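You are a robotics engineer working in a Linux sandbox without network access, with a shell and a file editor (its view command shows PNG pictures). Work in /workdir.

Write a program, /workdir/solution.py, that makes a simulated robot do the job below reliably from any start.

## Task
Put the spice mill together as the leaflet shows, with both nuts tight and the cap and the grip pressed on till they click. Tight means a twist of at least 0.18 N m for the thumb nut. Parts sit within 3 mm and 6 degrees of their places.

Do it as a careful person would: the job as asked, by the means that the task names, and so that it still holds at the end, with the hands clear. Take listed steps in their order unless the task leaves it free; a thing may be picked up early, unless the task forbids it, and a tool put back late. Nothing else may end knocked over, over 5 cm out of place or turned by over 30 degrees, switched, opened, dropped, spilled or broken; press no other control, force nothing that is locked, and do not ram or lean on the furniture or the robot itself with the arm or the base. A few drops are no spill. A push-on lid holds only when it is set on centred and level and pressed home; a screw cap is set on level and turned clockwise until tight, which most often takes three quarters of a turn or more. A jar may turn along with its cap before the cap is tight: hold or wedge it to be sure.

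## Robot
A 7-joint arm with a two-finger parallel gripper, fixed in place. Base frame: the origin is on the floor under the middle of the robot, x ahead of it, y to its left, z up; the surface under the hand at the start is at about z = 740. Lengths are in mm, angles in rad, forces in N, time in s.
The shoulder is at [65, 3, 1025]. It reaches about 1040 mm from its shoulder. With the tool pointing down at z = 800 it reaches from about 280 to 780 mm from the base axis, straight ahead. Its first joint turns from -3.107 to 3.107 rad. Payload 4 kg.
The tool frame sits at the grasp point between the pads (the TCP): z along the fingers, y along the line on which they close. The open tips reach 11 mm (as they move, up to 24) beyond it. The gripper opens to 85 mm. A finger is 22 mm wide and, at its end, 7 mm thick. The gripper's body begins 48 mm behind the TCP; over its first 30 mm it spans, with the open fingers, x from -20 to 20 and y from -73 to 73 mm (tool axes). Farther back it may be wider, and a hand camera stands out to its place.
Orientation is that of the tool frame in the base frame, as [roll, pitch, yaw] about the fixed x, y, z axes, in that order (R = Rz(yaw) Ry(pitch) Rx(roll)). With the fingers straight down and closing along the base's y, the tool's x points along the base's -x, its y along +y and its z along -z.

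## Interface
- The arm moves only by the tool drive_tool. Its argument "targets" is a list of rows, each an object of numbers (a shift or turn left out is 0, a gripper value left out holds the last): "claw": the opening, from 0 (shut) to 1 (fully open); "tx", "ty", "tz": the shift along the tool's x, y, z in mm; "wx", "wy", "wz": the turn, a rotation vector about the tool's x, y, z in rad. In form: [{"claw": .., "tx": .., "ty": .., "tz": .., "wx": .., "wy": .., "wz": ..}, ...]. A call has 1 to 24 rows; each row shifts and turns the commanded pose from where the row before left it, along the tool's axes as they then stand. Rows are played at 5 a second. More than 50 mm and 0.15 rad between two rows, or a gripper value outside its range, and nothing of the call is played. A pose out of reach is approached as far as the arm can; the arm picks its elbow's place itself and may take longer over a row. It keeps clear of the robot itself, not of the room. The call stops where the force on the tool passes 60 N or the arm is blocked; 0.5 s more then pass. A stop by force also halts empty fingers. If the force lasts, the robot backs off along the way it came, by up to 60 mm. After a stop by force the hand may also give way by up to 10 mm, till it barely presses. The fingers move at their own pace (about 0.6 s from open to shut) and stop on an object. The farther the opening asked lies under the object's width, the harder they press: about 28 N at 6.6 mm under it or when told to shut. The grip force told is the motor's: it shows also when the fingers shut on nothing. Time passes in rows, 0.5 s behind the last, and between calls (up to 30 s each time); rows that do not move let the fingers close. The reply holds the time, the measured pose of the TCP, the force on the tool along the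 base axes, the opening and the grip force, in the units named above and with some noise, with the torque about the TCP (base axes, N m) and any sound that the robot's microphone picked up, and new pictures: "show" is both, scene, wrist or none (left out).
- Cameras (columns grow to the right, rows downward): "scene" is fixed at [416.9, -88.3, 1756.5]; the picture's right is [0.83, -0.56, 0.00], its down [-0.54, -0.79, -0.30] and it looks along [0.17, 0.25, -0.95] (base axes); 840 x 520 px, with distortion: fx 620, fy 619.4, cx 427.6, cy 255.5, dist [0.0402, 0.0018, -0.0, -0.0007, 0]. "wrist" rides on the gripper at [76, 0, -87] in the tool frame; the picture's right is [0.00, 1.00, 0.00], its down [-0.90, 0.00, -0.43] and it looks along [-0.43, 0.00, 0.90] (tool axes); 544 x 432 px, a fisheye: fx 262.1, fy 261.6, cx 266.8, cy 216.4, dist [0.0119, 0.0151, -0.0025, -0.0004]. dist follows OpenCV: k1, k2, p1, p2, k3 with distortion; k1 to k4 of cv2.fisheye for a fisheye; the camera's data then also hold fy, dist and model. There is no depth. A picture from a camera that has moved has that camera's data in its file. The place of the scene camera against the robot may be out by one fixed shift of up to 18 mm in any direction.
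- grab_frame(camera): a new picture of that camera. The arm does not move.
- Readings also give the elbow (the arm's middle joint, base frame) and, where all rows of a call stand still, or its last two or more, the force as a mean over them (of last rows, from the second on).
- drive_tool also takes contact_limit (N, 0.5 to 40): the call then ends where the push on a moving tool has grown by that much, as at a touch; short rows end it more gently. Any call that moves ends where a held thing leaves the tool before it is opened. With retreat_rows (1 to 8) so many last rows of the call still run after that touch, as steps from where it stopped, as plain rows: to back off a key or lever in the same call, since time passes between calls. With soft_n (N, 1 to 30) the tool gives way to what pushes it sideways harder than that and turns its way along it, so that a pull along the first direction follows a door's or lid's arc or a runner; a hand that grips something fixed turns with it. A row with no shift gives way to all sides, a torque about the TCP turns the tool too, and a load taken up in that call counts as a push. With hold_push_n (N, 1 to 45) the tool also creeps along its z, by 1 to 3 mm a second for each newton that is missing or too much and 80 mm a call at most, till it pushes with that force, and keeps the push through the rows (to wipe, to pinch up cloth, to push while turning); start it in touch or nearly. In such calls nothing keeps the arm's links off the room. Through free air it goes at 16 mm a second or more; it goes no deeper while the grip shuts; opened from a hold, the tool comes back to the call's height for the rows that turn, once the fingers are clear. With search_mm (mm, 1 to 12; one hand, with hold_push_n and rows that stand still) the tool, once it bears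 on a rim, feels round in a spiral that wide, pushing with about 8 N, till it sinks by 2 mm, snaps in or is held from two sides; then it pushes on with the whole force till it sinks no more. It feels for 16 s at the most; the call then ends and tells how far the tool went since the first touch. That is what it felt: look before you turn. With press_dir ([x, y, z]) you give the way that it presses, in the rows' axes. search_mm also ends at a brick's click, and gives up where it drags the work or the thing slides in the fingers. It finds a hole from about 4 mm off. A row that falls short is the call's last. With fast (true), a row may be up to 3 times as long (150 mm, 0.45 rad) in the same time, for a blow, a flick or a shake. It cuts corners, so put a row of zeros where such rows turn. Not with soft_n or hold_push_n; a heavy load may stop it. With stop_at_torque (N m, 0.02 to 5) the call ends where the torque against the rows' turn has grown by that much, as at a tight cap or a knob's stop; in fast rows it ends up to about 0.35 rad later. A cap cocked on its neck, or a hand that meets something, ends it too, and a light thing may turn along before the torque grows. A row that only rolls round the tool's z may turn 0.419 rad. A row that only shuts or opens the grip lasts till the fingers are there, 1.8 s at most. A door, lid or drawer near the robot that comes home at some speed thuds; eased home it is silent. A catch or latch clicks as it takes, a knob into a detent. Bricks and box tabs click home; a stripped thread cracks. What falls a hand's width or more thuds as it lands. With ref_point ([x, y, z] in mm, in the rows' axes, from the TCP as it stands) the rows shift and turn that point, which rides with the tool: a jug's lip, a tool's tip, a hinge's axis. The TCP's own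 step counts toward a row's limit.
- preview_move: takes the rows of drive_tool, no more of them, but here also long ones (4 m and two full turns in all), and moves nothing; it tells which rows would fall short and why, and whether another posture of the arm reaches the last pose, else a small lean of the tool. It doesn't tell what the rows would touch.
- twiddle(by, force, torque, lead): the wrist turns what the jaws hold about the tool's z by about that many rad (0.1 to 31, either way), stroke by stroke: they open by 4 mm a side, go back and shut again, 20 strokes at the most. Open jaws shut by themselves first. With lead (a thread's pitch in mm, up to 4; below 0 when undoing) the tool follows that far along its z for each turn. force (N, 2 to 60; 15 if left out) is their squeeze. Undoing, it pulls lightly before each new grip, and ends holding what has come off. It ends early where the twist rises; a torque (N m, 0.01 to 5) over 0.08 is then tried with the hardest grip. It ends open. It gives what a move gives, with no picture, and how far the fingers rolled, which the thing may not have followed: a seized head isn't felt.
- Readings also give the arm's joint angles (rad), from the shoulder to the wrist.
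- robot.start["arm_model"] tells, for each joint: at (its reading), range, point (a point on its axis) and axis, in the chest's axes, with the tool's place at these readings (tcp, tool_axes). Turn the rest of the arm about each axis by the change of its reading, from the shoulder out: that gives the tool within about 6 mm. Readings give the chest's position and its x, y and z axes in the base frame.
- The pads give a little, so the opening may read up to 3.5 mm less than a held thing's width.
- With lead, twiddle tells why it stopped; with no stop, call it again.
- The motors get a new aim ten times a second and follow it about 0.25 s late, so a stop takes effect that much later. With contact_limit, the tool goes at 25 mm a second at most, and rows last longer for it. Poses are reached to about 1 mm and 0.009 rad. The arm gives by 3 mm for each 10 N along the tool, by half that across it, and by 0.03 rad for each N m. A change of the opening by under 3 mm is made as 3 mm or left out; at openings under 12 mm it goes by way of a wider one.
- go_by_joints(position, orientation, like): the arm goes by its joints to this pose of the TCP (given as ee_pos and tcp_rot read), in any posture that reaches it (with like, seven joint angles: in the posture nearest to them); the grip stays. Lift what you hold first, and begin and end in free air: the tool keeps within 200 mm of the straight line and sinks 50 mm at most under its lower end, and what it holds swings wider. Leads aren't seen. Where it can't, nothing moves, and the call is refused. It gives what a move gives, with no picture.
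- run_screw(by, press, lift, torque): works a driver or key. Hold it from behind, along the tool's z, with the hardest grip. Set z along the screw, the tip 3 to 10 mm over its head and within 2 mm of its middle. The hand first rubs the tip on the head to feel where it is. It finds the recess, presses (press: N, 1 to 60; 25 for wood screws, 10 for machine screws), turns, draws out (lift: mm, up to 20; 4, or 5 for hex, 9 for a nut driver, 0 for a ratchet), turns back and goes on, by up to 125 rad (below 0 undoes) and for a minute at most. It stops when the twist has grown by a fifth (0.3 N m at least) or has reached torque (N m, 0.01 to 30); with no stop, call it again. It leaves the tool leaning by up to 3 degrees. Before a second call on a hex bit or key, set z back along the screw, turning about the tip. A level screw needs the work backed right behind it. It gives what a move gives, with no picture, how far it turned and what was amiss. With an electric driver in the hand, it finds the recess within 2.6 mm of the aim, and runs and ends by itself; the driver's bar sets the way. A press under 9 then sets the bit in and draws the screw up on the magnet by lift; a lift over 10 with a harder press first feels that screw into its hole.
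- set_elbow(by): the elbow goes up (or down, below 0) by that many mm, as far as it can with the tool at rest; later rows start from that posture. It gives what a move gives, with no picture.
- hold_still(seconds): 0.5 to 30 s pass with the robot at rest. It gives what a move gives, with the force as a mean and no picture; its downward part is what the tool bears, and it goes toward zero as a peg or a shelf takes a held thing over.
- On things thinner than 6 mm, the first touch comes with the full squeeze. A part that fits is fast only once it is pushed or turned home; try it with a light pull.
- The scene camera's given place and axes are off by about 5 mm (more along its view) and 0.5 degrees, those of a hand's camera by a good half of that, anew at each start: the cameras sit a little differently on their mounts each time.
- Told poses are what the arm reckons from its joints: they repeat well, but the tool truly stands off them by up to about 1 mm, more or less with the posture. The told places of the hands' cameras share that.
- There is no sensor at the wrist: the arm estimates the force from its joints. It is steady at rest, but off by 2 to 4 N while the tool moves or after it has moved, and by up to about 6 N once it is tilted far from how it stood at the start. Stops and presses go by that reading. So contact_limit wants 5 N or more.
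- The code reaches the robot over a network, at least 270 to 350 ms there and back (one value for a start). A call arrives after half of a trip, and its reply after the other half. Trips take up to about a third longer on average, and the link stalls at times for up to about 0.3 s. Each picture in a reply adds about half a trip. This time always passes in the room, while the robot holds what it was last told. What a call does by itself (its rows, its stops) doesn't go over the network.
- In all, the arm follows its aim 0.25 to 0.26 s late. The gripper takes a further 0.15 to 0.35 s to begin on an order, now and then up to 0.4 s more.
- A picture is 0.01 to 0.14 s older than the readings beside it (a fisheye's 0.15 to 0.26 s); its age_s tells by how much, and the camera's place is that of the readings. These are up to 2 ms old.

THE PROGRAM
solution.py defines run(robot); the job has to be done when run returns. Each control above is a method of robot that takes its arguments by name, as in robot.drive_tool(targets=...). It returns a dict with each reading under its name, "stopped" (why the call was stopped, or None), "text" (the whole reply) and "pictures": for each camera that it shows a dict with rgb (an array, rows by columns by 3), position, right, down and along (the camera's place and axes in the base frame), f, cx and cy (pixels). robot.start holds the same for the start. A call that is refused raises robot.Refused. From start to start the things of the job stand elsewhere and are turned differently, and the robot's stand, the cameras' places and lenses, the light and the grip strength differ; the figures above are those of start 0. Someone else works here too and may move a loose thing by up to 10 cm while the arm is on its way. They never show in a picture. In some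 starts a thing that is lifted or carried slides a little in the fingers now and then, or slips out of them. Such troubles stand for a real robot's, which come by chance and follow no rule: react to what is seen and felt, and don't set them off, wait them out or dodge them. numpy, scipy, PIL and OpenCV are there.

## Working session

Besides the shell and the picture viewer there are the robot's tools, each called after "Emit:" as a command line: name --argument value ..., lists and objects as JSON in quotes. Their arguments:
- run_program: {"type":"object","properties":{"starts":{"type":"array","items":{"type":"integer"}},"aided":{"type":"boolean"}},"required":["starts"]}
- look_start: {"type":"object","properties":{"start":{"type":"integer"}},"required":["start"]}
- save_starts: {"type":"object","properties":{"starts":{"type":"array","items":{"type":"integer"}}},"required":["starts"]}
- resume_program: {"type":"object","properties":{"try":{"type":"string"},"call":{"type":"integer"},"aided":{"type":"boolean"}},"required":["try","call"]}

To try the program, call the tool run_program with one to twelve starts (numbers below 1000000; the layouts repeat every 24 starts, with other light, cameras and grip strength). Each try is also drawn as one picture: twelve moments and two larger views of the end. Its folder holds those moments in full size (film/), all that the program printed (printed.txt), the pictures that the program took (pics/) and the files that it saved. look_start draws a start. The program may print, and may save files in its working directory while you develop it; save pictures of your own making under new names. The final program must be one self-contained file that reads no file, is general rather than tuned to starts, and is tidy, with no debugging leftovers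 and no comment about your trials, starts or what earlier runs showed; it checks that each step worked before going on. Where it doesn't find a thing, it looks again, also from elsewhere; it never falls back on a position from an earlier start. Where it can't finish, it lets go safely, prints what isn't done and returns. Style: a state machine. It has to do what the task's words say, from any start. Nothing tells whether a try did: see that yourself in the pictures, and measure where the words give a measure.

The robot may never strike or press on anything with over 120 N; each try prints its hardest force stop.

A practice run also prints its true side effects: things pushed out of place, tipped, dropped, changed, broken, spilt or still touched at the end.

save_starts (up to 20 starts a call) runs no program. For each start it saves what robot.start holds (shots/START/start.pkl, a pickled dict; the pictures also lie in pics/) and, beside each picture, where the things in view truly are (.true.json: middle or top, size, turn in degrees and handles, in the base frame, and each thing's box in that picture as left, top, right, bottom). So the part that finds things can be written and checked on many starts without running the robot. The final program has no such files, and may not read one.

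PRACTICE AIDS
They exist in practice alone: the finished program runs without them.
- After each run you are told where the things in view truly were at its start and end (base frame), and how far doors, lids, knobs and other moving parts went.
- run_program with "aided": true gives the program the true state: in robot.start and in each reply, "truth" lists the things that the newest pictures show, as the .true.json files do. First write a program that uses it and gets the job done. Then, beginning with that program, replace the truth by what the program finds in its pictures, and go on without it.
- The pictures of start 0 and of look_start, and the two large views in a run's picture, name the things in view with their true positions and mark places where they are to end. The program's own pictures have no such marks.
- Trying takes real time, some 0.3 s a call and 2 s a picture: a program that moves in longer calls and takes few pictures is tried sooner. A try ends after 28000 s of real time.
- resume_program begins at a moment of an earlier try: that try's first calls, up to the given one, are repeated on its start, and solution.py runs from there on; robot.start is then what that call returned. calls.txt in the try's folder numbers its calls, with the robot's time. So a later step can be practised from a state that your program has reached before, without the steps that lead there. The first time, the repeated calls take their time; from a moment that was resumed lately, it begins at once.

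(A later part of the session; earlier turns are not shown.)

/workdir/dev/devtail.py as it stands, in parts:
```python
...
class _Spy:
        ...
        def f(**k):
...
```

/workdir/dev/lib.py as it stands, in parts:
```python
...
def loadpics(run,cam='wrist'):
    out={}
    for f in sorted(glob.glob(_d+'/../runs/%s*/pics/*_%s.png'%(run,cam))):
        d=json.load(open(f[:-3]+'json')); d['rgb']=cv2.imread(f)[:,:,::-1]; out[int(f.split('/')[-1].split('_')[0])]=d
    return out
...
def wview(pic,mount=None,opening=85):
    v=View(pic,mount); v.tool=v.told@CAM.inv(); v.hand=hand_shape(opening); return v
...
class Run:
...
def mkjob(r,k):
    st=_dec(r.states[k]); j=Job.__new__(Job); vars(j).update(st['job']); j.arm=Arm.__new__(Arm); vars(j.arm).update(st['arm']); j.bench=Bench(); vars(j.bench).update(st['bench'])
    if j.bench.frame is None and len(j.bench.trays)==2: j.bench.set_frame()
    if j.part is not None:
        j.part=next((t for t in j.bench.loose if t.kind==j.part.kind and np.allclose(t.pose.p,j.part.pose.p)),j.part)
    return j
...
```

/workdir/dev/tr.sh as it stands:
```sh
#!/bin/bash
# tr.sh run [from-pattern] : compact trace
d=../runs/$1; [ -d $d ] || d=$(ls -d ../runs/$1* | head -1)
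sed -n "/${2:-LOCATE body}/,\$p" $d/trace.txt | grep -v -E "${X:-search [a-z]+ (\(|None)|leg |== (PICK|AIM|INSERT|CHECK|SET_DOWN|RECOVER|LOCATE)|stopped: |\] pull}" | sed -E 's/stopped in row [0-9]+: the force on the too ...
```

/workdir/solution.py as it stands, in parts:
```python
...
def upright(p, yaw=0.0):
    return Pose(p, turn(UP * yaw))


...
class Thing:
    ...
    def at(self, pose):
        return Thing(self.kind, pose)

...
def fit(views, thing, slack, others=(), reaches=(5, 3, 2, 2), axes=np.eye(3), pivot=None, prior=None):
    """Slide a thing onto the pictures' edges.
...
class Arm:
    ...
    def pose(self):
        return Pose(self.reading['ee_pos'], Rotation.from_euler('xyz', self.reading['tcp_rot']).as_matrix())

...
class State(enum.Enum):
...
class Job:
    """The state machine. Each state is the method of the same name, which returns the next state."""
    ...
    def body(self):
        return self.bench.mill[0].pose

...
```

View /workdir/dev/m2.png

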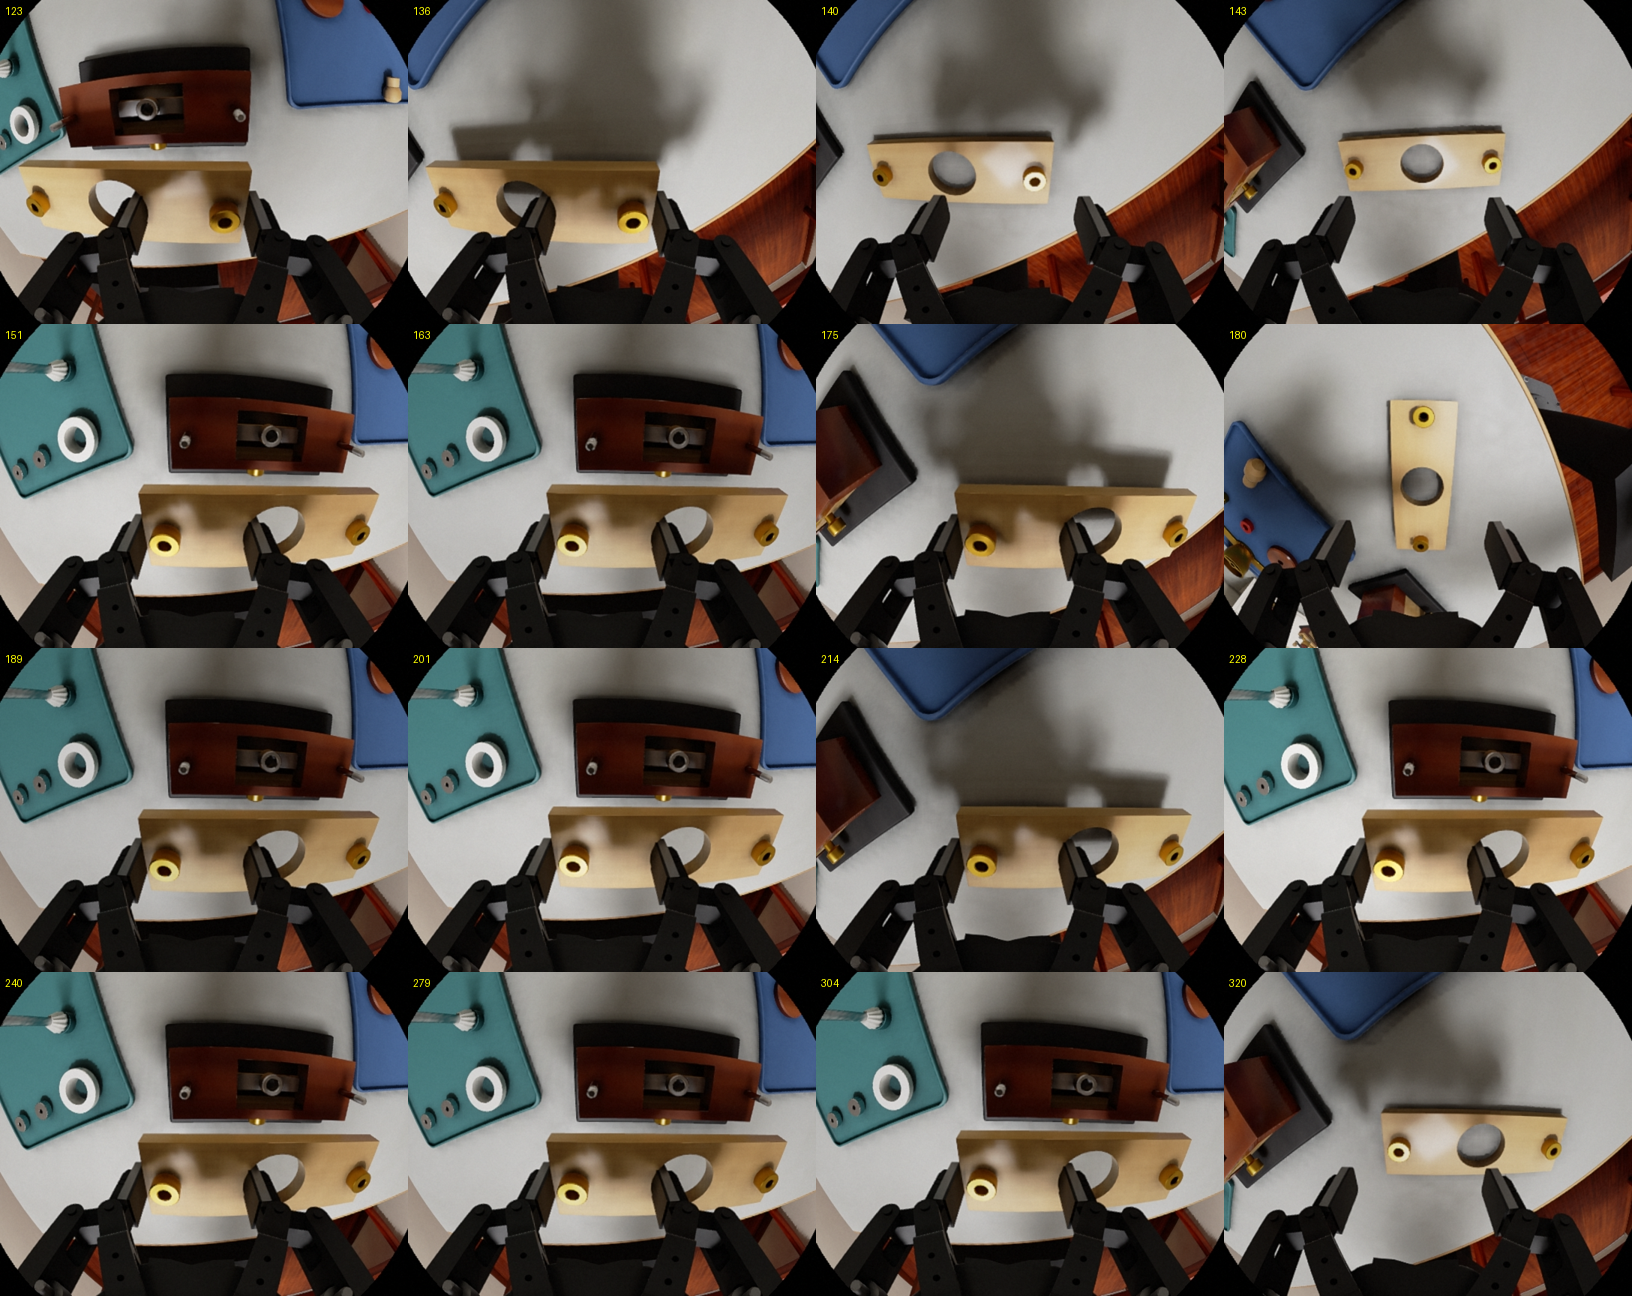

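```bash
cd /workdir/dev; sed -n 420,536p job.py; sed -n 592,960p job.py
```

```text
        if part.kind == 'arm':
            self.read_square()
        if self.setbacks[self.step] or self.picks[self.step]:
            return State.EXAMINE
        self.last_seen = part.middle
        for _ in range(3):
            if not self.choose_plan(part):
                return State.EXAMINE
            view = self.look_from(backed_off(self.plan.grasp.tool, 55))
            bench.forget(part)
            found = spot(view, [part] + headings(view, part, 0.3), 12, bench.things())[0]
            if 0.6 < found.pose.tilt < 2.5:
                found = fit([view], found, (20, 20, 0.8, 0.1, 0.1, 0.5), bench.things())
            elif part.kind == 'spindle':
                found.pose = upright(found.pose.p, bench.trays['teal tray'].pose.yaw)
            trace('close', found.middle, found.middle - part.middle, math.degrees(found.pose.yaw), math.degrees(found.pose.tilt), found.match)
            if found.match < 0.45:
                raise Setback('it is not clearly where it was')
            bench.loose.insert(0, found)
            if np.linalg.norm(found.middle - part.middle) < 6:
                self.part = found
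                return State.PICK
            part = found
        raise Setback('it does not stay in one place')

    def examine(self):
        """Look from three sides at a part that has fallen or been moved, and may lie askew on something."""
        bench = self.bench
        part = next(t for t in bench.loose if t.kind == self.step.kind)
        out, near = level(self.arm.azimuth(part.middle)), 150 + 0.5 * part.shape.radius
        views = [self.vantage(part.middle, (near, near + 30, near + 70), [a * out for a in leans], roll)
                 for roll, leans in ((-1.5, (0, 0.25, 0.5, 0.8)), (0, (0, 0.2, 0.7, 0.9)), (1.5, (0, 0.25, 0.5, 0.8)))]
        views = [view for view in views if view] or [self.overview(part.middle)]
        bench.forget(part)
        bench.follow_trays(views[0])
        others = bench.things()
        found = bench.fit_askew(views, part)
        trace('examined', len(views), found.middle, found.middle - part.middle, math.degrees(found.pose.yaw), math.degrees(found.pose.tilt), found.match)
        painted = ramp(np.mean([paint_match(view, found, others) for view in views]), 0, 0.5)
        novel = np.mean([share for view in views for share in bench.novelty(view, [found])])
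        trace('novel', painted, novel)
        if found.match * painted * novel < SURE or any(found.overlaps(t) for t in others if t.kind == found.kind):
            bench.false_leads.append(part.middle)
            raise Setback('it is not where it seemed to be')
        if self.seat and self.is_home(found):
            return self.accept(found)
        self.part, self.last_seen = found, found.middle
        bench.loose.insert(0, found)
        if self.seat and found.kind in FASTENING and self.is_ready(found) and self.setbacks[self.step] % 3:
            return FASTENING[found.kind]
        return State.PICK

    def nudge(self):
        """Push a part that the fingers cannot get round into the open, and look for it there."""
        arm, bench, part = self.arm, self.bench, self.part
        push = None if self.depth_in_mill(part) else plan_push(arm, bench, part)
        if not push:
            bench.forget(part)
            raise Setback('there is no way to take it')
        tool, stroke = push
        trace('push', stroke, tool.p, arm.lean_and_roll(tool))
        bench.foiled.append(tool)
        self.travel(backed_off(tool, 45), opening=0, still=4)
        if not arm.approach(tool, tool.R[:, 2], (8, 0)):
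            raise Setback('something is in the way of the fingers')
        bench.forget(part)
        self.last_seen = part.middle + stroke / 2
        arm.feel(arm.aim.shifted(stroke), 7, 4)
        trace('pushed', arm.pose.p - tool.p, arm.reading['ft_force'])
        arm.go(arm.drawn_in(backed_off(arm.aim, 45)), step=12)
        return State.SURVEY

    def pick(self):
        arm, bench, part = self.arm, self.bench, self.part
        self.picks[self.step] += 1
        if self.picks[self.step] > MOST_PICKS:
            return State.GIVE_UP
        if not self.choose_plan(part):
            return State.NUDGE
        grasp, opening, _ = self.plan
        trace('grasp', grasp.tool.p, arm.lean_and_roll(grasp.tool), opening, self.staging, arm.lean_and_roll(self.plan.goal @ grasp.held.inv()))
        bench.foiled.append(grasp.tool)
        self.travel(backed_off(grasp.tool, 45), opening=opening, still=1)
        if not arm.approach(grasp.tool, grasp.tool.R[:, 2], (8, 0)):
            raise Setback('something is in the way of the fingers')
        bench.forget(part)
        arm.grip(0)
        if part.kind == 'nut' and abs(part.pose.R[2, 2]) > 0.9 and arm.reading['opening'] > KNURL_CRESTS:
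            arm.grip(opening)
            turned = grasp.tool.turned(UP * KNURL_PITCH / 2, part.middle)
            arm.go(arm.aim.turned(UP * KNURL_PITCH / 2, part.middle), still=1)
            arm.grip(0)
            grasp = grasp._replace(tool=turned)
        error = grasp.tool.R.T @ (grasp.tool.p - arm.pose.p) * (1, 0, 1)
        trace('closed', error, arm.reading['opening'], arm.reading['grip_force'], arm.reading['ft_force'])
        if not -5 < arm.reading['opening'] - grasp.hold.width < 2.5:
            raise Setback('the fingers did not close on it')
        self.held, bench.false_leads, bench.foiled = grasp.held.shifted(error), [], []
        return State.SCREW if part.kind == 'nut' and self.depth_in_mill(part) else State.LIFT

    def lift(self):
        """Take the part out of the mill, out of its socket, or off the table."""
        arm, part = self.arm, self.part
        if self.depth_in_mill(part):
            self.withdraw()
        else:
            self.origin = part.pose
            if part.kind == 'spindle' and part.pose.tilt < 0.3:
                self.unplug()
            else:
                arm.go(arm.drawn_in(arm.aim.shifted(UP * self.headroom)), step=10)
        if self.staging:
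            return State.SET_DOWN
        self.place = self.body.inv() @ self.plan.goal
        return State.AIM

    def unplug(self):
        return found.match > 0.28

    def read_square(self):
        """Look straight down on the spindle to see how its square is turned."""
        R = self.arm.posed(self.body.p, np.zeros(3), 0.0).R
        view = self.look_from(Pose(self.body((0, 0, 235)) - R @ LENS, R))
        collar = fit([view], self.bench.mill[-1], (2, 2, 0.1, 0.001, 0.001, 0.001), reaches=(10, 6, 3, 2))
        self.square = wrap(square_heading(view, collar.pose((0, 0, 17))) - self.body.yaw, math.pi / 2)
        trace('square', math.degrees(self.square), collar.match)

    def fit_body(self, view, mill, hiders):
        return fit([view], mill[0], (3, 3, 0.2, 0.001, 0.001, 0.03), mill[1:] + hiders)

    def see_mill(self, view, *hiders):
        """Measure where the body stands, and move the parts on it along."""
        def refit(pose):
            return self.fit_body(view, carried(self.bench.mill, self.body, pose), list(hiders))

        def beside(body):
            shifts = [upright(by * axis, 0) for by in (-6, -3, 3, 6) for axis in (X, Y)]
            return [body.pose @ move for move in shifts + [upright((0, 0, 0), a) for a in (-0.05, 0.05)]]

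        found = refit(self.body)
        if found.match < 0.62:
            found = climb(found, beside, refit, margin=0.1)
        trace('mill', found.pose.p, found.pose.p - self.body.p, math.degrees(found.pose.yaw - self.body.yaw), found.match)
        self.mill_lost = found.match < max(0.45 - 0.03 * self.setbacks[self.step], 0.3)
        if self.mill_lost:
            raise Setback('the mill is not clearly where it was')
        self.move_mill(found.pose)

    def move_mill(self, pose):
        if self.seat and np.linalg.norm(pose.p - self.body.p) > 3:
            self.seat = pose @ self.body.inv() @ self.seat
        self.bench.mill = carried(self.bench.mill, self.body, pose)

    def find_mill(self):
        """Look for the mill from well above, from one side after the other."""
        arm, bench = self.arm, self.bench
        top, target = bench.mill[2 if len(bench.mill) > 2 else 0], self.body((0, 0, 120))
        out = level(arm.azimuth(target))
        arm.rise(TABLE + 290)
        for roll in (0.0, -1.2, 1.2):
            view = self.vantage(target, (260, 290, 230), [lean * out for lean in (0.2, 0.0, 0.44)], roll)
            if view:
                hiders = [self.load(view.tool)] if self.held is not None else []
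                seeds = [t for x, y in itertools.product(range(-100, 101, 50), repeat=2)
                         for t in headings(view, top.at(top.pose.shifted((x, y, 0))), 0.8)]
                mills = [carried(bench.mill, top.pose, t.pose) for t in [top] + spot(view, seeds, 30, hiders)]
                found = max((self.fit_body(view, mill, hiders) for mill in mills), key=lambda t: t.match)
                trace('mill again', found.pose.p, found.pose.p - self.body.p, found.match)
                if found.match > SURE:
                    self.move_mill(found.pose)
                    self.mill_lost = False
                    return State.AIM if hiders else State.CHECK if self.seat else self.next_step()
        raise Setback('the mill cannot be made out')

    def set_down(self):
        """Put the part on the table: the body where the work is done, any other part to take it up anew."""
        arm, bench, kind = self.arm, self.bench, self.step.kind
        goal = self.plan.goal
        self.see_load(self.look_from(goal.shifted(UP * self.headroom) @ self.held.inv()))
        tool = goal @ self.held.inv()
        if not arm.reaches(tool):
            raise Setback('it has turned in the fingers')
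        arm.go(tool.shifted(UP * 12), step=10, still=1)
        arm.feel(tool.shifted(-UP * 6), 8 if kind != 'body' else 12, 1.2, enough=8)
        trace('down', arm.pose.p[2] - tool.p[2], arm.reading['ft_force'])
        self.release()
        if kind != 'body':
            self.seat = None
            self.untwist()
            return State.FIND_MILL if self.mill_lost else State.LOCATE
        bench.forget(self.part)
        placed = resting(kind, goal.R, self.part.middle, TABLE)
        found = spot(arm.view(), [placed], 10, bench.things())[0]
        trace('body', found.pose.p, found.pose.p - placed.pose.p, found.match)
        if found.match < SURE:
            raise Setback('it is not where it was put')
        bench.mill.append(found)
        return State.LOCATE

    def aim(self):
        """Bring the part beside its seat and measure both in one picture."""
        step = self.step
        aside = self.body.R @ {'drawer': (0, 0, 12), 'arm': (0, -66, 0)}.get(step.kind, (0, -50, 0))
        hover = (self.body @ self.place).shifted(aside - self.way * (step.way_in + 12))
        view = self.look_from(hover @ self.held.inv())
        if not self.see_load(view) and self.setbacks[step] < MOST_SETBACKS / 2:
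            raise Setback('it cannot be made out in the fingers')
        self.see_mill(view, self.load(view.tool))
        *sideways, sunk = self.held.p - self.plan.grasp.held.p
        if step.kind == 'nut' and (self.held.tilt < math.pi - 0.06 or math.hypot(*sideways) > 2.5 or sunk < -4):
            raise Setback('it has shifted in the fingers')
        self.seat = self.body @ self.place
        if step.guide != 'body':
            self.see_guide(view)
        return State.INSERT

    def see_guide(self, view):
        """Move the seat to where the part that guides the step's part really stands; the crank may have turned."""
        bench, step = self.bench, self.step
        guide = next(t for t in bench.mill if t.kind == step.guide)
        hiders = bench.things(but=guide) + [self.load(view.tool)]
        slack = (0.4, 0.4, 0.3, 0.015, 0.015, 0.01) if step.guide == 'spindle' else (1, 1, 0.3, 0.005, 0.005, 0.05)
        turned = [guide.at(guide.pose.turned(UP * a)) for a in spread(-math.pi, math.pi, 0.07) if step.guide == 'arm']
        seeds = [guide] + sorted(turned, key=lambda t: -slide(view, t, 2)[0])[:3]
        found = max((fit([view], seed, slack, hiders, pivot=guide.pose.p) for seed in seeds), key=lambda t: t.match)
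        trace('guide', self.body.inv()(found.pose(step.mouth)), math.degrees(found.pose.yaw - self.body.yaw), found.match)
        if found.match > 0.25:
            bench.mill[bench.mill.index(guide)] = found
            self.seat = self.seat.shifted((found.pose(step.mouth) - self.seat.p) * (1, 1, 0))

    def insert(self):
        """Bring the part to the mouth of its way in, push it in and let go."""
        arm, step, way = self.arm, self.step, self.way
        aside = UP * (step.kind == 'drawer') + self.body.R @ NUDGES[self.misses[step] % len(NUDGES)]
        tool = self.seat.shifted(aside - way * step.proud) @ self.held.inv()
        left = step.way_in - step.proud
        if arm.feel(tool.shifted(-way * (left + 12)), 9, 10) > 8 or not arm.approach(tool, way, (left + 7, left + 2)):
            raise Setback('something is in its way')
        if step.kind in ('hopper', 'spindle'):
            arm.approach(tool, way, (15,))
        short = self.push_in(tool)
        if step.kind == 'grip' and short > PIN_MISSED:
            return self.aim_again('it does not find its pin')
        if step.kind == 'nut':
            return State.THREAD
        if step.kind == 'arm':
            self.turn_crank()
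        if step.kind == 'grip' and arm.heard['pop']:
            self.push_in(arm.aim.shifted(way * 7))
        self.release()
        if step.kind == 'grip' and not self.is_ready(self.bench.fit_askew([arm.view()], self.part)):
            raise Setback('it has not slid down its pin')
        return FASTENING.get(step.kind, State.CHECK)

    def push_in(self, tool):
        """Feel along the way in towards a pose of the tool, and round for the hole where the part bears on a rim;
        tells how far short it ends. Fingertips that stand out below the part touch down before it does."""
        arm, way, left = self.arm, self.way, math.inf
        force, beyond, enough = PUSHES.get(self.step.kind, (9, 3.5, 3.5))
        tips = self.held.inv()(UP * tip_reach(self.plan.grasp.hold.width))
        enough += np.clip(-tips[2], 0, 4.5)
        for tries in itertools.count():
            before, left = left, arm.feel(tool.shifted(way * beyond), force, 2.0, beyond + enough) - beyond
            trace('in', left, self.body.inv()(self.load().pose.p), arm.reading['ft_force'], arm.reading['stopped'])
            self.insist_on_load()
            if left < enough:
                return left
            if tries == 3 or before - left < 1.5 or self.step.kind == 'drawer':
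                raise Setback('it does not go in')
            self.feel_round()
            rest = (tool.p - arm.aim.p) @ way
            if rest < enough:
                return rest
            tool = arm.aim.shifted(way * rest)

    def aim_again(self, trouble):
        """Lift the part off the stud or pin that it has missed, for a try a little to one side."""
        self.arm.go(self.arm.aim.shifted(UP * 10), step=5, still=2)
        self.misses[self.step] += 1
        if self.misses[self.step] % len(NUDGES) == 0:
            raise Setback(trouble)
        return State.AIM

    def feel_round(self):
        arm = self.arm
        way = (arm.aim.R.T @ self.way).tolist()
        arm.call('drive_tool', targets=[STILL] * 3, hold_push_n=7, search_mm=4, press_dir=way)
        trace('search', arm.reading['text'][arm.reading['text'].find('the tool went'):], self.body.inv()(self.load().pose.p))

    def turn_crank(self):
        """Turn the arm to where the leaflet shows it, and a little beyond first, for the play on the square."""
        arm, hub = self.arm, self.load().pose.p
        off = wrap(self.body.yaw - self.load().pose.yaw)
        if abs(off) > 0.03:
            start = arm.aim.shifted(UP * 0.5)
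            angles = np.r_[np.linspace(0, off + math.copysign(0.14, off), 12), off]
            arm.run([start.turned(UP * a, hub) for a in angles], still=1)
        self.seat = upright(self.seat.p, self.body.yaw)

    def thread(self):
        """Turn the nut on by the wrist, and make sure by a light pull that it has taken the thread."""
        arm = self.arm
        arm.call('drive_tool', targets=[{'wz': 0.25}] * 4, hold_push_n=6, ref_point=self.held.p.tolist())
        height = arm.pose.p[2]
        for rise in [6.0] + [1.5] * 6:
            arm.go(arm.aim.shifted(UP * rise), step=1.6, still=3)
            trace('pull', arm.reading['mean force'], arm.pose.p[2] - height)
            self.insist_on_load()
            if arm.reading['mean force'][2] < -5.5:
                arm.go(arm.aim.shifted(-UP * 2.5))
                return State.SCREW
            if arm.pose.p[2] > height + 2.5:
                break
        return self.aim_again('it does not take the thread')

    def screw(self):
        """Run the nut down its stud until the twist is well above what counts as tight."""
        arm, twist, slips = self.arm, 0.0, 0
        for _ in range(7):
            arm.call('twiddle', by=31, force=15, torque=TIGHTEN_TO, lead=1.0)
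            trace('twiddle', arm.reading['text'][arm.reading['text'].find('fingers rolled'):], self.body.inv()(self.load().pose.p))
            stopped = arm.reading['stopped'] or ''
            slipped = re.search(r'at about ([\d.]+) N m', stopped)
            slips += bool(slipped)
            twist = max(twist, float(slipped[1]) if slipped else TIGHTEN_TO * ('torque' in stopped))
            if twist > 1.4 * TIGHT or slips == 3 or stopped and not slipped:
                break
        self.tight = twist > TIGHT
        arm.unwind()
        self.release()
        return State.CHECK

    def press(self):
        """Press the cap down with the shut fingertips until it clicks."""
        arm = self.arm
        cap = next(t for t in self.bench.mill + [Thing('cap', self.seat)] if t.kind == 'cap')
        top = self.body((0, 0, CAP_TOP)) * UP + cap.pose.p * (1, 1, 0)
        tool = arm.posed(top + UP * tip_reach(0), np.zeros(3), arm.lean_and_roll(arm.aim)[1])
        self.travel(tool.shifted(UP * 40))
        arm.go(tool.shifted(UP * 20), opening=0, still=5)
        if not arm.approach(tool, -UP, (12,)):
            raise Setback('something is in the way of the fingers')
        arm.feel(tool.shifted(-UP * 4), 7, 1.5, 20)
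        trace('touch', arm.pose.p[2] - tool.p[2], arm.reading['ft_force'], arm.heard)
        for force in (20, 30, 40):
            if not self.clicked:
                arm.call('drive_tool', targets=[STILL] * 10, hold_push_n=force)
                trace('press', force, arm.pose.p - tool.p, arm.reading['mean force'], arm.heard)
        arm.go(arm.aim.shifted(UP * 25), step=6, still=2)
        arm.go(tool.shifted(UP * 35), opening=60, still=4, show='wrist')
        return State.FINISH if cap in self.bench.mill else State.CHECK

    def pinch(self):
        """Squeeze the grip onto the crank from the side, since a push from above would lever the cap off."""
        arm, bench, opening = self.arm, self.bench, 70
        middle, points = self.seat((0, 0, 11.5)), bench.points()
        approaches = [level(arm.azimuth(middle) + side * a) for a in (0.8, 1.0, 0.6, 1.2, 0.4) for side in (1, -1)]
        tools = [Pose(middle - 10 * z, np.array([np.cross(y, z), y, z]).T) for z in approaches for y in (UP, -UP)]
        tools = [tool for tool in tools if abs(arm.lean_and_roll(tool)[1]) < math.pi / 2
                 and all(arm.reaches(p) and bench.room(hand_shape(opening), p, points) > 5
                         for p in (tool, backed_off(tool, 35), backed_off(tool, 70)))]
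        if not tools:
            raise Setback('there is no room to pinch it')
        tool = tools[0]
        self.travel(backed_off(tool, 70), opening=opening, still=2)
        trace('side', arm.lean_and_roll(tool), arm.reading['joint angles'], arm.reading['elbow'], turn_of(arm.pose.R @ tool.R.T))
        if not arm.approach(tool, tool.R[:, 2], (35, 8, 0)):
            raise Setback('something is in the way of the fingers')
        for squeezed in (52, 0):
            arm.grip(squeezed)
        arm.run([], still=3)
        trace('pinched', arm.reading['opening'], arm.reading['grip_force'], arm.reading['ft_force'], arm.pose.p - tool.p, arm.heard)
        arm.grip(opening)
        arm.go(backed_off(tool, 45), step=12, still=2)
        return State.CHECK

    def check(self):
        """See whether the part sits in its place, sticks on its way there, or is gone."""
        bench, step = self.bench, self.step
        seated = Thing(step.kind, self.seat)
        view = None
        if step.kind == 'drawer':
            view = self.vantage(seated.pose((0, -35, 20)), (180, 210, 240), [a * self.way for a in (0.85, 0.7)])
        if step.kind == 'grip':
            view = self.vantage(seated.middle, (170, 200, 240), [a * self.body.R[:, 1] for a in (0, 0.2)])
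        view = view or self.arm.view()
        bench.forget(self.part)
        self.see_mill(view, seated)
        homes = [drooped(self.seat, angle) for angle in (0, 0.06, 0.12) if step.kind == 'arm' or not angle]
        seeds = homes + [self.seat.shifted(-self.way * out) for out in range(3, step.way_in + 4, 3)]
        fits = [fit([view], seated.at(pose), (0.8, 0.8, 0.8, 0.03, 0.03, 0.03), bench.mill) for pose in seeds]
        found = max(fits, key=lambda t: t.match + 0.05 * (t in fits[:len(homes)]))
        trace('check', self.body.inv()(found.pose.p), math.degrees(found.pose.tilt), math.degrees(found.pose.yaw - self.body.yaw), found.match, [t.match for t in fits[:6]])
        if step.proud and self.fast and (found.match < 0.45 or step.kind != 'nut'):
            return self.accept(seated)
        if found.match > SURE and self.is_home(found):
            return self.accept(found)
        bench.loose.insert(0, found if found.match > SURE else seated)
        self.last_seen = self.seat.p
        raise Setback('it is not home')

    def is_ready(self, part):
        """Whether a part sits straight on its pin, so that it can be pressed home; a loose crank hangs lower."""
        *aside, rise = part.pose.p - self.seat.p
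        return math.hypot(*aside, max(rise, 0)) < 6 and rise > -9 and part.pose.tilt < 0.2

    def is_home(self, part):
        off = part.pose.p - self.seat.p
        askew = abs(wrap(part.pose.yaw - self.seat.yaw, math.pi)) * (part.kind in ('drawer', 'deck', 'hopper'))
        rise, tilt = (4, 0.2) if part.kind == 'arm' else (3, 0.11)
        return (self.fast and np.linalg.norm(off) < 5 and -off @ self.way < rise
                and part.pose.tilt < tilt and askew < 0.06)

    def accept(self, part):
        """Count a part to the mill and go on to the next step."""
        bench = self.bench
        if part.kind != 'spindle':
            pose = upright([*part.pose.p[:2], self.seat.p[2]], part.pose.yaw)
            part = part.at(drooped(pose, CRANK_DROOP) if part.kind == 'arm' else pose)
        bench.mill.append(part)
        cap_is_off = part.kind == 'grip' and self.arm.heard['pop']
        self.place, self.seat, self.tight, self.arm.heard = None, None, False, collections.Counter()
        return State.PRESS if cap_is_off else self.next_step()

    def next_step(self):
        return State.LOCATE if len(self.bench.mill) < len(STEPS) else State.FINISH

    def recover(self):
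        """Draw back from whatever went wrong and choose where to go on."""
        bench, step = self.bench, self.step
        self.draw_back()
        if self.holding() and self.setbacks[step] % (4 if step.kind == 'spindle' else 2) == 0:
            return self.put_back()
        if self.holding() and self.staging:
            return State.SET_DOWN
        if self.mill_lost:
            return State.FIND_MILL
        if self.holding():
            return State.AIM
        if len(bench.mill) == len(STEPS):
            return State.PRESS if self.failed is State.PRESS else State.FINISH
        if self.failed in (State.INSERT, State.THREAD, State.SCREW, State.PRESS, State.PINCH):
            return State.CHECK
        return State.ORIENT if len(bench.trays) < 2 else State.LOCATE if self.calibrated else State.SURVEY

    def give_up(self):
        """Put down what is held, take the hand clear and tell what is not done."""
        arm = self.arm
        with contextlib.suppress(Setback, self.robot.Refused, ValueError):
            self.draw_back()
            if self.holding():
                self.put_back()
                self.set_down()
        with contextlib.suppress(self.robot.Refused):
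            if self.holding():
                arm.follow(arm.path([arm.aim, arm.aim.shifted(-UP * 250)], 11), contact_limit=8)
                arm.grip(self.plan.opening)
            arm.rise(TABLE + 290)
        left = [step.name for step in STEPS[len(self.bench.mill):]]
        print('Not done:', ', '.join(left) or ('spindle cap' if self.failed is State.PRESS else 'the last look'))
        return State.DONE

    def finish(self):
        """Take the hand well clear and look the whole mill over."""
        bench, amiss = self.bench, []
        view = self.overview(self.body.p)
        self.see_mill(view)
        for step, part in zip(STEPS, bench.mill):
            others = bench.things(but=part)
            found = fit([view], part, (1.5, 1.5, 0.5, 0.02, 0.02, 0.03), others)
            trace('last', step.kind, share_shown(view, part, others), found.match)
            if share_shown(view, part, others) > 0.5 and found.match < 0.25:
                amiss.append(step.name)
        print('Not seen in place at the end: ' + ', '.join(amiss) if amiss else 'The mill is put together.')
        return State.DONE


def run(robot):
    Job(robot).run()
```

```bash
cd /workdir/dev; cat mk.py; cat devtail.py | head -120
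```

```text
import sys,pickle,base64,glob,re
src=''.join(open(f).read() for f in ('geo0.py','parts.py','sight.py','arm.py','bench.py','job.py'))
if sys.argv[1:2]==['final']:
    src=''.join(l for l in src.splitlines(True) if not l.lstrip().startswith('trace('))
else:
    res=''
    if len(sys.argv)>2 and sys.argv[1]!='exp':
        S=pickle.load(open(glob.glob('../runs/%s*/states.pkl'%sys.argv[1])[0],'rb'))[0]
        keys=[k for k in S if k[0]==int(sys.argv[2]) and (len(sys.argv)<4 or k[1]==sys.argv[3])]; print(keys)
        res=base64.b64encode(pickle.dumps((keys[0][0],S[keys[0]]))).decode()
    src+='\nRESUME=%r\n'%res+open('devtail.py').read()
if sys.argv[1:2]==['exp']: src+=open(sys.argv[2]).read()
open('../solution.py','w').write(src)


import pickle, base64, time as _time, copyreg
np.set_printoptions(precision=2, suppress=True, linewidth=200)
_LOG = []; _N = [0]; _JOB = [None]
def _fmt(a):
    if isinstance(a, (float, np.floating)): return '%.2f' % a
    if isinstance(a, (list, tuple)): return '(' + ', '.join(_fmt(x) for x in a) + ')'
    if isinstance(a, str): return ' | '.join(l for l in a.split('\n') if not l.startswith(('chest', 'elbow', 'joints allow', 'tcp_rot', 'time_s', 'joint an')))
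    return str(a)
def _enc(o):
    if isinstance(o, Thing): return ('T', o.kind, o.pose.p, o.pose.R, o.match)
    if isinstance(o, Pose): return ('P', o.p, o.R)
    if isinstance(o, State): return ('S', o.name)
    if isinstance(o, Step): return ('St', STEPS.index(o))
    if isinstance(o, (Plan, Grasp, Hold)): return ('N', type(o).__name__, [_enc(x) for x in o])
    if isinstance(o, list): return ('L', [_enc(x) for x in o if not isinstance(x, View)])
    if isinstance(o, collections.Counter): return ('C', [(_enc(k), v) for k, v in o.items()])
    if isinstance(o, dict): return ('D', {k: _enc(v) for k, v in o.items()})
    return ('V', o)
def _dec(e):
    t = e[0]
    if t == 'T': return Thing(e[1], Pose(e[2], e[3]), e[4])
    if t == 'P': return Pose(e[1], e[2])
    if t == 'S': return State[e[1]]
    if t == 'St': return STEPS[e[1]]
    if t == 'N': return globals()[e[1]](*[_dec(x) for x in e[2]])
    if t == 'L': return [_dec(x) for x in e[1]]
    if t == 'C': return collections.Counter({_dec(k): v for k, v in e[1]})
    if t == 'D': return {k: _dec(v) for k, v in e[1].items()}
    return e[1]
_STATES = {}
def trace(*a):
    if isinstance(a[0], Job):
        j = _JOB[0] = a[0]
        _STATES[_N[0], j.state.name] = _enc(dict(job={k: v for k, v in vars(j).items() if k not in ('robot', 'arm', 'bench')}, bench=vars(j.bench),
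                                   arm={k: v for k, v in vars(j.arm).items() if k not in ('robot', 'reading')}))
        a = ('== %s %s t=%.0f cpu=%.0f mb=%d' % (j.state.name, j.step.name, j.arm.reading['time_s'], _time.process_time(), __import__('resource').getrusage(0).ru_maxrss / 1024),)
    with open('trace.txt', 'a') as f: f.write('[%d] ' % _N[0] + ' '.join(_fmt(x) for x in a) + '\n')
class _Spy:
    def __init__(s, r): s.r = r; s.start = r.start; s.Refused = r.Refused; s.shots = {}; s.truth = {}
    def __getattr__(s, name):
        def f(**k):
            if AIDED and name == 'drive_tool' and 0: k.setdefault('show', 'wrist')
            _N[0] += 1
            if _N[0] > MAX_CALLS or _time.process_time() > MAX_CPU: raise RuntimeError('too many calls')
            r = getattr(s.r, name)(**k)
            if 'wrist' in r.get('pictures', {}): s.shots[_N[0]] = (r['ee_pos'], r['tcp_rot'], r['opening'], r['pictures']['wrist']['position'])
            if 'truth' in r and r.get('pictures'): s.truth[_N[0]] = r['truth']
            if r.get('stopped') and 'as much as was asked' not in r['stopped']: trace('stopped:', name, r['stopped'])
            if 'heard' in r['text']: trace('heard:', repr(r.get('heard')))
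            with open('calls.log', 'a') as g: g.write('[%d] %s %s %s -> %s\n' % (_N[0], name, {a: b for a, b in k.items() if a != 'targets'}, len(k.get('targets', ())), r['text'].replace('\n', ' | ')))
            return r
        return f
AIDED = False
MAX_CALLS = 460
MAX_CPU = 900
def run(robot):
    spy = _Spy(robot)
    try:
        if RESUME:
            n, e = pickle.loads(base64.b64decode(RESUME)); st = _dec(e); _N[0] = n
            spy.start = dict(robot.start); spy.start['arm_model'] = {'point': [[60, 0, 0], [60, 0, 0]]}
            job = Job(spy); vars(job).update(st['job']); vars(job.bench).update(st['bench']); vars(job.arm).update(st['arm'])
            if job.bench.frame is None and len(job.bench.trays) == 2: job.bench.set_frame()
            if job.part is not None: job.part = next((t for t in job.bench.loose if t.kind == job.part.kind and np.allclose(t.pose.p, job.part.pose.p)), job.part)
            job.setbacks.clear()
        else:
            job = Job(spy)
        job.run()
    finally:
        pickle.dump((_STATES, spy.shots, spy.truth), open('states.pkl', 'wb'))
```

```bash
cd /workdir/dev; cat > exp_stop.py <<'E'

MAX_CALLS=110
_ns=Job.next_step
Job.next_step=lambda s: State.DONE if len(s.bench.mill)>=3 else _ns(s)
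E
python mk.py exp exp_stop.py; tail -5 ../solution.py
```

```text
        pickle.dump((_STATES, spy.shots, spy.truth), open('states.pkl', 'wb'))

MAX_CALLS=110
_ns=Job.next_step
Job.next_step=lambda s: State.DONE if len(s.bench.mill)>=3 else _ns(s)
```

Emit:
run_program --starts '[299]' --aided true

```text
start 299: the program ran to its end; ended at 190 s after 52 calls; force stops 0; side effects: none; picture: runs/042_start299/film.png
truly, at the start (base frame, mm): spice mill body middle [608.0, -87.0, 792.0], turned -166.0 degrees; spice catcher middle [640.0, 205.0, 762.0], turned -82.0 degrees; mill deck middle [741.0, 179.0, 756.0], turned -82.0 degrees; grinding ring middle [570.0, 93.0, 755.0], turned -82.0 degrees; grinding spindle middle [655.0, 96.0, 805.0], turned -82.0 degrees; brass hopper middle [744.0, -370.0, 767.0], turned -90.0 degrees; hopper cover middle [654.0, -310.0, 750.0], turned -90.0 degrees; red collar middle [654.0, -390.0, 750.0], turned -90.0 degrees; crank arm middle [606.0, -557.0, 751.0], turned -120.0 degrees; thumb nut middle [550.0, 232.0, 752.0], turned -82.0 degrees; thumb nut middle [559.0, 171.0, 752.0], turned -82.0 degrees; spindle cap middle [654.0, -450.0, 753.0], turned -90.0 degrees; crank grip middle [540.0, -419.0, 759.0], turned 2.0 degrees; blue mill tray middle [652.0, -370.0, 746.0], turned -90.0 degrees; teal mill tray middle [650.0, 166.0, 749.0], turned -82.0 degrees
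truly, at the end (base frame, mm): spice mill body middle [553.0, -103.0, 792.0], turned -101.0 degrees; spice catcher middle [540.0, -100.0, 771.0], turned -102.0 degrees; mill deck middle [553.0, -104.0, 821.0], turned -101.0 degrees; grinding ring middle [570.0, 93.0, 755.0], turned -82.0 degrees; grinding spindle middle [655.0, 96.0, 805.0], turned -82.0 degrees; brass hopper middle [744.0, -370.0, 767.0], turned -90.0 degrees; hopper cover middle [654.0, -310.0, 750.0], turned -90.0 degrees; red collar middle [654.0, -390.0, 750.0], turned -90.0 degrees; crank arm middle [606.0, -557.0, 751.0], turned -120.0 degrees; thumb nut middle [550.0, 232.0, 752.0], turned -82.0 degrees; thumb nut middle [559.0, 171.0, 752.0], turned -82.0 degrees; spindle cap middle [654.0, -450.0, 753.0], turned -90.0 degrees; crank grip middle [540.0, -419.0, 759.0], turned 2.0 degrees; blue mill tray middle [652.0, -370.0, 746.0], turned -90.0 degrees; teal mill tray middle [650.0, 166.0, 749.0], turned -82.0 degrees; spice mill leaflet middle [918.0, -109.0, 873.0], turned -91.0 degrees
```

```bash
cd /workdir/dev; cp ../keep/solution_041.py ../solution.py; ./tr.sh 042_start299 "CALIBRATE" | cut -c1-170 | tail -32; cat > t73.py <<'E'
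from lib import *
from lib import _dec
import lib
r=Run('042_start299'); ks=list(r.states); print([k for k in ks][-8:])
k=[k for k in ks if k[1]=='AIM'][-1]; j=mkjob(r,k); mount=j.arm.mount
P=loadpics('041_start299')
print(j.body.p, math.degrees(j.body.yaw), j.held.p, j.plan.grasp.hold)
b=j.bench.mill[0].at(upright([549,-109,740],j.body.yaw+math.radians(3)))
for n in (42,50,75,94,108,112,115,123,151,163,189,201,228,240,279,304):
    v=wview(P[n],mount,70)
    fs=[fit([v],b.at(b.pose@upright(d,a)),(3,3,0.2,0.001,0.001,0.03),[]) for d in ((0,0,0),(3,0,0),(-3,0,0),(0,3,0),(0,-3,0)) for a in (0,)]
    print(n,[ (f.pose.p[:2].round(1).tolist(), round(math.degrees(f.pose.yaw),1), round(f.match,2)) for f in sorted(fs,key=lambda f:-f.match)[::4]], 'tool',v.tool.p.round(1), round(math.degrees(v.tool.yaw),1))
E
python t73.py
```

```text
[4] == CALIBRATE body t=19
[10] mount 6 [2.89 -0.54 0.73] [9.87 1.52 -7.38] [608.65 -85.91 740. ] -166.13 0.73
[10] bench ((teal tray, [651.49 167.17 746. ], 0.99), (blue tray, [652.94 -368.52 746. ], 0.89), (body, [608.65 -85.91 791.65], 0.73), (deck, [743.25 181.03 755
[11] close [608.65 -85.56 791.73] [0. 0.34 0.08] -166.14 0.03 0.74
[11] grasp [608.65 -85.57 799.42] ([0. 0. 0.], 0.40) 76 True ([-0. 0. 0.], 1.57)
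[15] closed [0.3 -0. 0.78] 58.00 39.70 (2.00, -5.20, 5.30)
[15] == LIFT body t=90
[17] load [0.11 -0.08 -0.13] [0. 0.01 0. ] 0.63
[19] down 0.61 (1.20, -0.80, -14.70)
[21] body [553.17 -101.48 740.1 ] [0.12 0.25 0.1 ] 0.73
[22] close [640.74 206.09 762.27] [-0.9 -0.51 0.48] -81.56 0.03 0.60
[22] grasp [607.41 201.14 775.73] ([0.02 -0.15 0. ], -0.20) 35.50 False ([-0.03 -0.15 0. ], 0.01)
[26] closed [0.01 -0. 0.17] 17.70 39.90 (0.00, -2.10, 3.50)
[26] == LIFT spice catcher t=123
[29] load [-0.49 -1.21 -0.46] [-0. 0.01 -0. ] 0.46
[29] mill [553.1 -101.24 740.06] [-0.07 0.24 -0.04] 0.04 0.59
[34] in 1.07 [-0.03 -3.98 14.39] (-2.00, -2.40, 2.70) None
[36] mill [553.28 -101.22 740.31] [0.18 0.02 0.26] 0.02 0.75
[36] check [-0.08 -2.91 13.48] 1.37 0.35 0.58 (0.58, 0.55, 0.26, 0.32, 0.34, 0.13)
[37] close [741.5 180.06 756. ] [-1.74 -0.98 0.2 ] -81.56 0.03 0.85
[37] grasp [748.83 130.7 764.41] ([0. 0. 0.], -0.04) 82 False ([0. 0. 0.], 0.10)
[41] closed [-0.45 0. 0.49] 62.80 39.50 (1.70, 0.10, 3.80)
[41] == LIFT deck t=161
[44] load [-0.1 -1.97 5.16] [-0. 0.01 0. ] 0.77
[44] mill [553.41 -101.29 740.29] [0.14 -0.06 -0.02] 0.02 0.73
[49] in 33.77 [0.21 1.14 103.68] (-0.30, 0.40, 2.80) TOUCH
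[50] search [-1.9, -0.5, -33.5] SANK [1.24 -0.43 70.17]
[52] mill [553.12 -101.45 740.24] [-0.3 -0.17 -0.05] 0.02 0.66
[52] check [0.8 0.5 70.08] 0.71 -0.01 0.79 (0.79, 0.77, 0.47, 0.31, 0.29, 0.21)
[(29, 'INSERT'), (36, 'CHECK'), (36, 'LOCATE'), (37, 'PICK'), (41, 'LIFT'), (42, 'AIM'), (44, 'INSERT'), (52, 'CHECK')]
[ 553.28 -101.22  740.31] -101.25292374927973 [ -0.45 -49.9   19.76] Hold(point=(49.9, 0, 6), width=64, band=6, depth=4.6, across=array([1., 0., 0.]), banks=(0.0,))
42 [([549.4, -106.2], -99.0, 0.21), ([546.3, -108.5], -97.9, 0.11)] tool [445.  -78.5 796.2] -11.2
50 [([552.0, -109.3], -98.8, 0.23), ([546.1, -108.1], -97.7, 0.1)] tool [502.3 -91.  829.4] -11.2
75 [([550.7, -106.1], -99.6, 0.27), ([546.8, -107.7], -98.0, 0.13)] tool [514.4 -41.3 875.9] -11.3
94 [([547.9, -108.7], -99.4, 0.27), ([552.0, -109.5], -97.5, 0.16)] tool [558.5 -45.8 876.7] -9.7
108 [([549.6, -107.3], -98.1, 0.31), ([546.2, -109.6], -98.7, 0.13)] tool [ 492.3 -139.5  876. ] -9.6
112 [([550.1, -107.6], -97.9, 0.44), ([547.5, -108.5], -98.6, 0.25)] tool [ 397.2 -108.7  913.4] -18.1
115 [([549.1, -108.0], -98.0, 0.38), ([545.3, -107.9], -97.8, 0.18)] tool [ 558.2 -107.7  907.8] -12.3
123 [([549.3, -107.7], -98.0, 0.69), ([545.6, -107.2], -98.1, 0.23)] tool [ 493.  -139.3  876.7] -9.6
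151 [([549.8, -107.9], -98.0, 0.73), ([546.0, -107.4], -98.0, 0.26)] tool [508.4 -40.4 876. ] -8.1
163 [([549.6, -108.1], -98.2, 0.74), ([546.7, -107.8], -97.9, 0.27)] tool [509.8 -42.5 875.9] -7.9
189 [([549.4, -108.2], -98.1, 0.73), ([545.9, -107.8], -98.1, 0.24)] tool [509.3 -40.9 875.9] -8.2
201 [([549.6, -108.1], -98.1, 0.77), ([546.5, -107.8], -98.0, 0.26)] tool [509.8 -41.5 875.6] -8.2
228 [([549.7, -107.9], -98.1, 0.75), ([546.6, -107.6], -97.9, 0.26)] tool [510.4 -40.6 875.6] -8.4
240 [([549.6, -107.8], -98.1, 0.75), ([546.3, -107.4], -98.0, 0.26)] tool [509.9 -39.8 875.5] -9.2
279 [([549.8, -108.0], -98.1, 0.74), ([546.2, -107.5], -98.1, 0.25)] tool [509.5 -41.1 876.7] -8.2
304 [([549.8, -108.1], -98.1, 0.73), ([546.0, -107.6], -98.0, 0.25)] tool [508.6 -41.3 876. ] -7.8
```

```bash
cd /workdir/dev; grep -n "^def \|^class " sight.py; sed -n '/^def fit(/,/^def fit_outline/p' sight.py | head -170
```

```text
8:def sample(image, uv):
15:def ramp(x, zero, one):
19:def paint_maps(rgb):
42:def edge_maps(rgb):
56:class View:
143:def seen_edges(view, thing, others):
149:def share_shown(view, thing, others):
155:def misfit(view, pose, P, T, reach):
164:def paint_match(view, thing, others):
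176:def edge_support(view, thing, others):
186:def rate(view, thing, others=()):
192:def fit(views, thing, slack, others=(), reaches=(5, 3, 2, 2), axes=np.eye(3), pivot=None, prior=None):
221:def fit_mount(views, thing, others):
249:def outline_match(view, tray):
260:def fit_outline(view, tray):
270:def faces_right_way(views, body):
290:def shrink_for(view, thing):
294:def scores(view, thing, shrink, n):
307:def slide(view, thing, span):
321:def float_about(views, thing, span, floor, blur=1):
333:def headings(view, thing, around=math.pi):
344:def climb(best, beside, refit, merit=lambda thing: thing.match, margin=0.0):
359:def spot(view, seeds, span, others=(), keep=3):
381:def unlike(scored, most):
392:def square_heading(view, centre):
def fit(views, thing, slack, others=(), reaches=(5, 3, 2, 2), axes=np.eye(3), pivot=None, prior=None):
    """Slide a thing onto the pictures' edges.

    `slack` tells how far it may stray from `prior`: three shifts and three turns about `pivot`, along `axes`.
    """
    prior = prior or thing.pose
    anchor = thing.shape.middle if pivot is None else prior.inv()(pivot)
    basis = np.kron(np.eye(2), axes)
    stiffness = basis @ np.diag(1 / np.square(slack)) @ basis.T
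    pose, edges = thing.pose, None
    for k, reach in enumerate(reaches):
        if k % 2 == 0:
            edges = [seen_edges(view, thing.at(pose), others) for view in views]
        for _ in range(2):
            H = stiffness.copy()
            g = -stiffness @ np.r_[pose(anchor) - prior(anchor), turn_of(pose.R @ prior.R.T)]
            for view, (P, T) in zip(views, edges):
                if len(P):
                    W, gain, offset, weight = misfit(view, pose, P, T, reach)
                    J = np.c_[gain, np.cross(W - pose(anchor), gain)]
                    H += J.T @ (J * weight[:, None])
                    g += J.T @ (weight * offset)
            x = np.linalg.solve(H, g)
            pose = pose.turned(x[3:], pose(anchor)).shifted(x[:3])
    found = thing.at(pose)
    found.match = float(np.mean([rate(view, found, others) for view in views]))
    return found


def fit_mount(views, thing, others):
    """Fit the wrist camera's true place on its mount together with a thing that the views show from all sides."""
    stiffness = 1 / np.square([3, 3, 5, 0.008, 0.008, 0.008, 20, 20, 0.01, 0.0001, 0.0001, 0.5])
    mount, pose, guesses = Pose(), thing.pose, []
    for view in views:
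        view.place = view.told
        seeds = [slide(view, thing.at(pose.shifted(view.told.R[:, 2] * d)), 9)[1] for d in (-9, -4.5, 0, 4.5, 9)]
        fits = [fit([view], seed, (3, 3, 3, 0.005, 0.005, 0.03), others) for seed in seeds]
        guesses.append(max(fits, key=lambda t: t.match))
    for number, reach in enumerate((4, 4, 3, 3, 2, 2)):
        H = np.diag(stiffness)
        g = -stiffness * np.r_[mount.p, turn_of(mount.R), pose.p - thing.pose.p, turn_of(pose.R @ thing.pose.R.T)]
        for view, guess in zip(views, guesses):
            P, T = seen_edges(view, thing.at(pose), others)
            W, gain, offset, weight = misfit(view, pose, P, T, reach)
            if number == 0:
                offset, weight = np.sum(gain * (guess.pose(P) - W), axis=1), np.full(len(P), guess.match ** 4)
            own = gain @ view.place.R
            J = np.c_[-own, -np.cross(view.place.inv()(W), own), gain, np.cross(W - pose.p, gain)]
            H += J.T @ (J * weight[:, None]) / 4
            g += J.T @ (weight * offset) / 4
        x = np.linalg.solve(H, g)
        mount, pose = mount @ Pose(x[:3], turn(x[3:6])), pose.turned(x[9:]).shifted(x[6:9])
        for view in views:
            view.place = view.told @ mount
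    return mount, Thing(thing.kind, pose, np.mean([rate(view, thing.at(pose), others) for view in views]))


def outline_match(view, tray):
    """How clearly a tray's paint ends where its rim should be, from 0 to 1."""
    outward = np.array([X, Y, -X, -Y]).repeat(60, axis=0)
    along = np.tile(np.linspace(-0.9, 0.9, 60), 4)[:, None]
    rim = tray.shape.hi * (outward + along * np.cross(UP, outward) + UP)
    inner, outer = (tray.pose(rim + by * outward) for by in (-2, 2))
    paint, shown = view.paints[tray.shape.skin_paints[0]], view.shows(outer)
    contrast = sample(paint, view.pixels(inner)) - sample(paint, view.pixels(outer))
    return float(contrast @ shown / max(shown.sum(), len(rim) / 3))


def fit_outline(view, tray):
```

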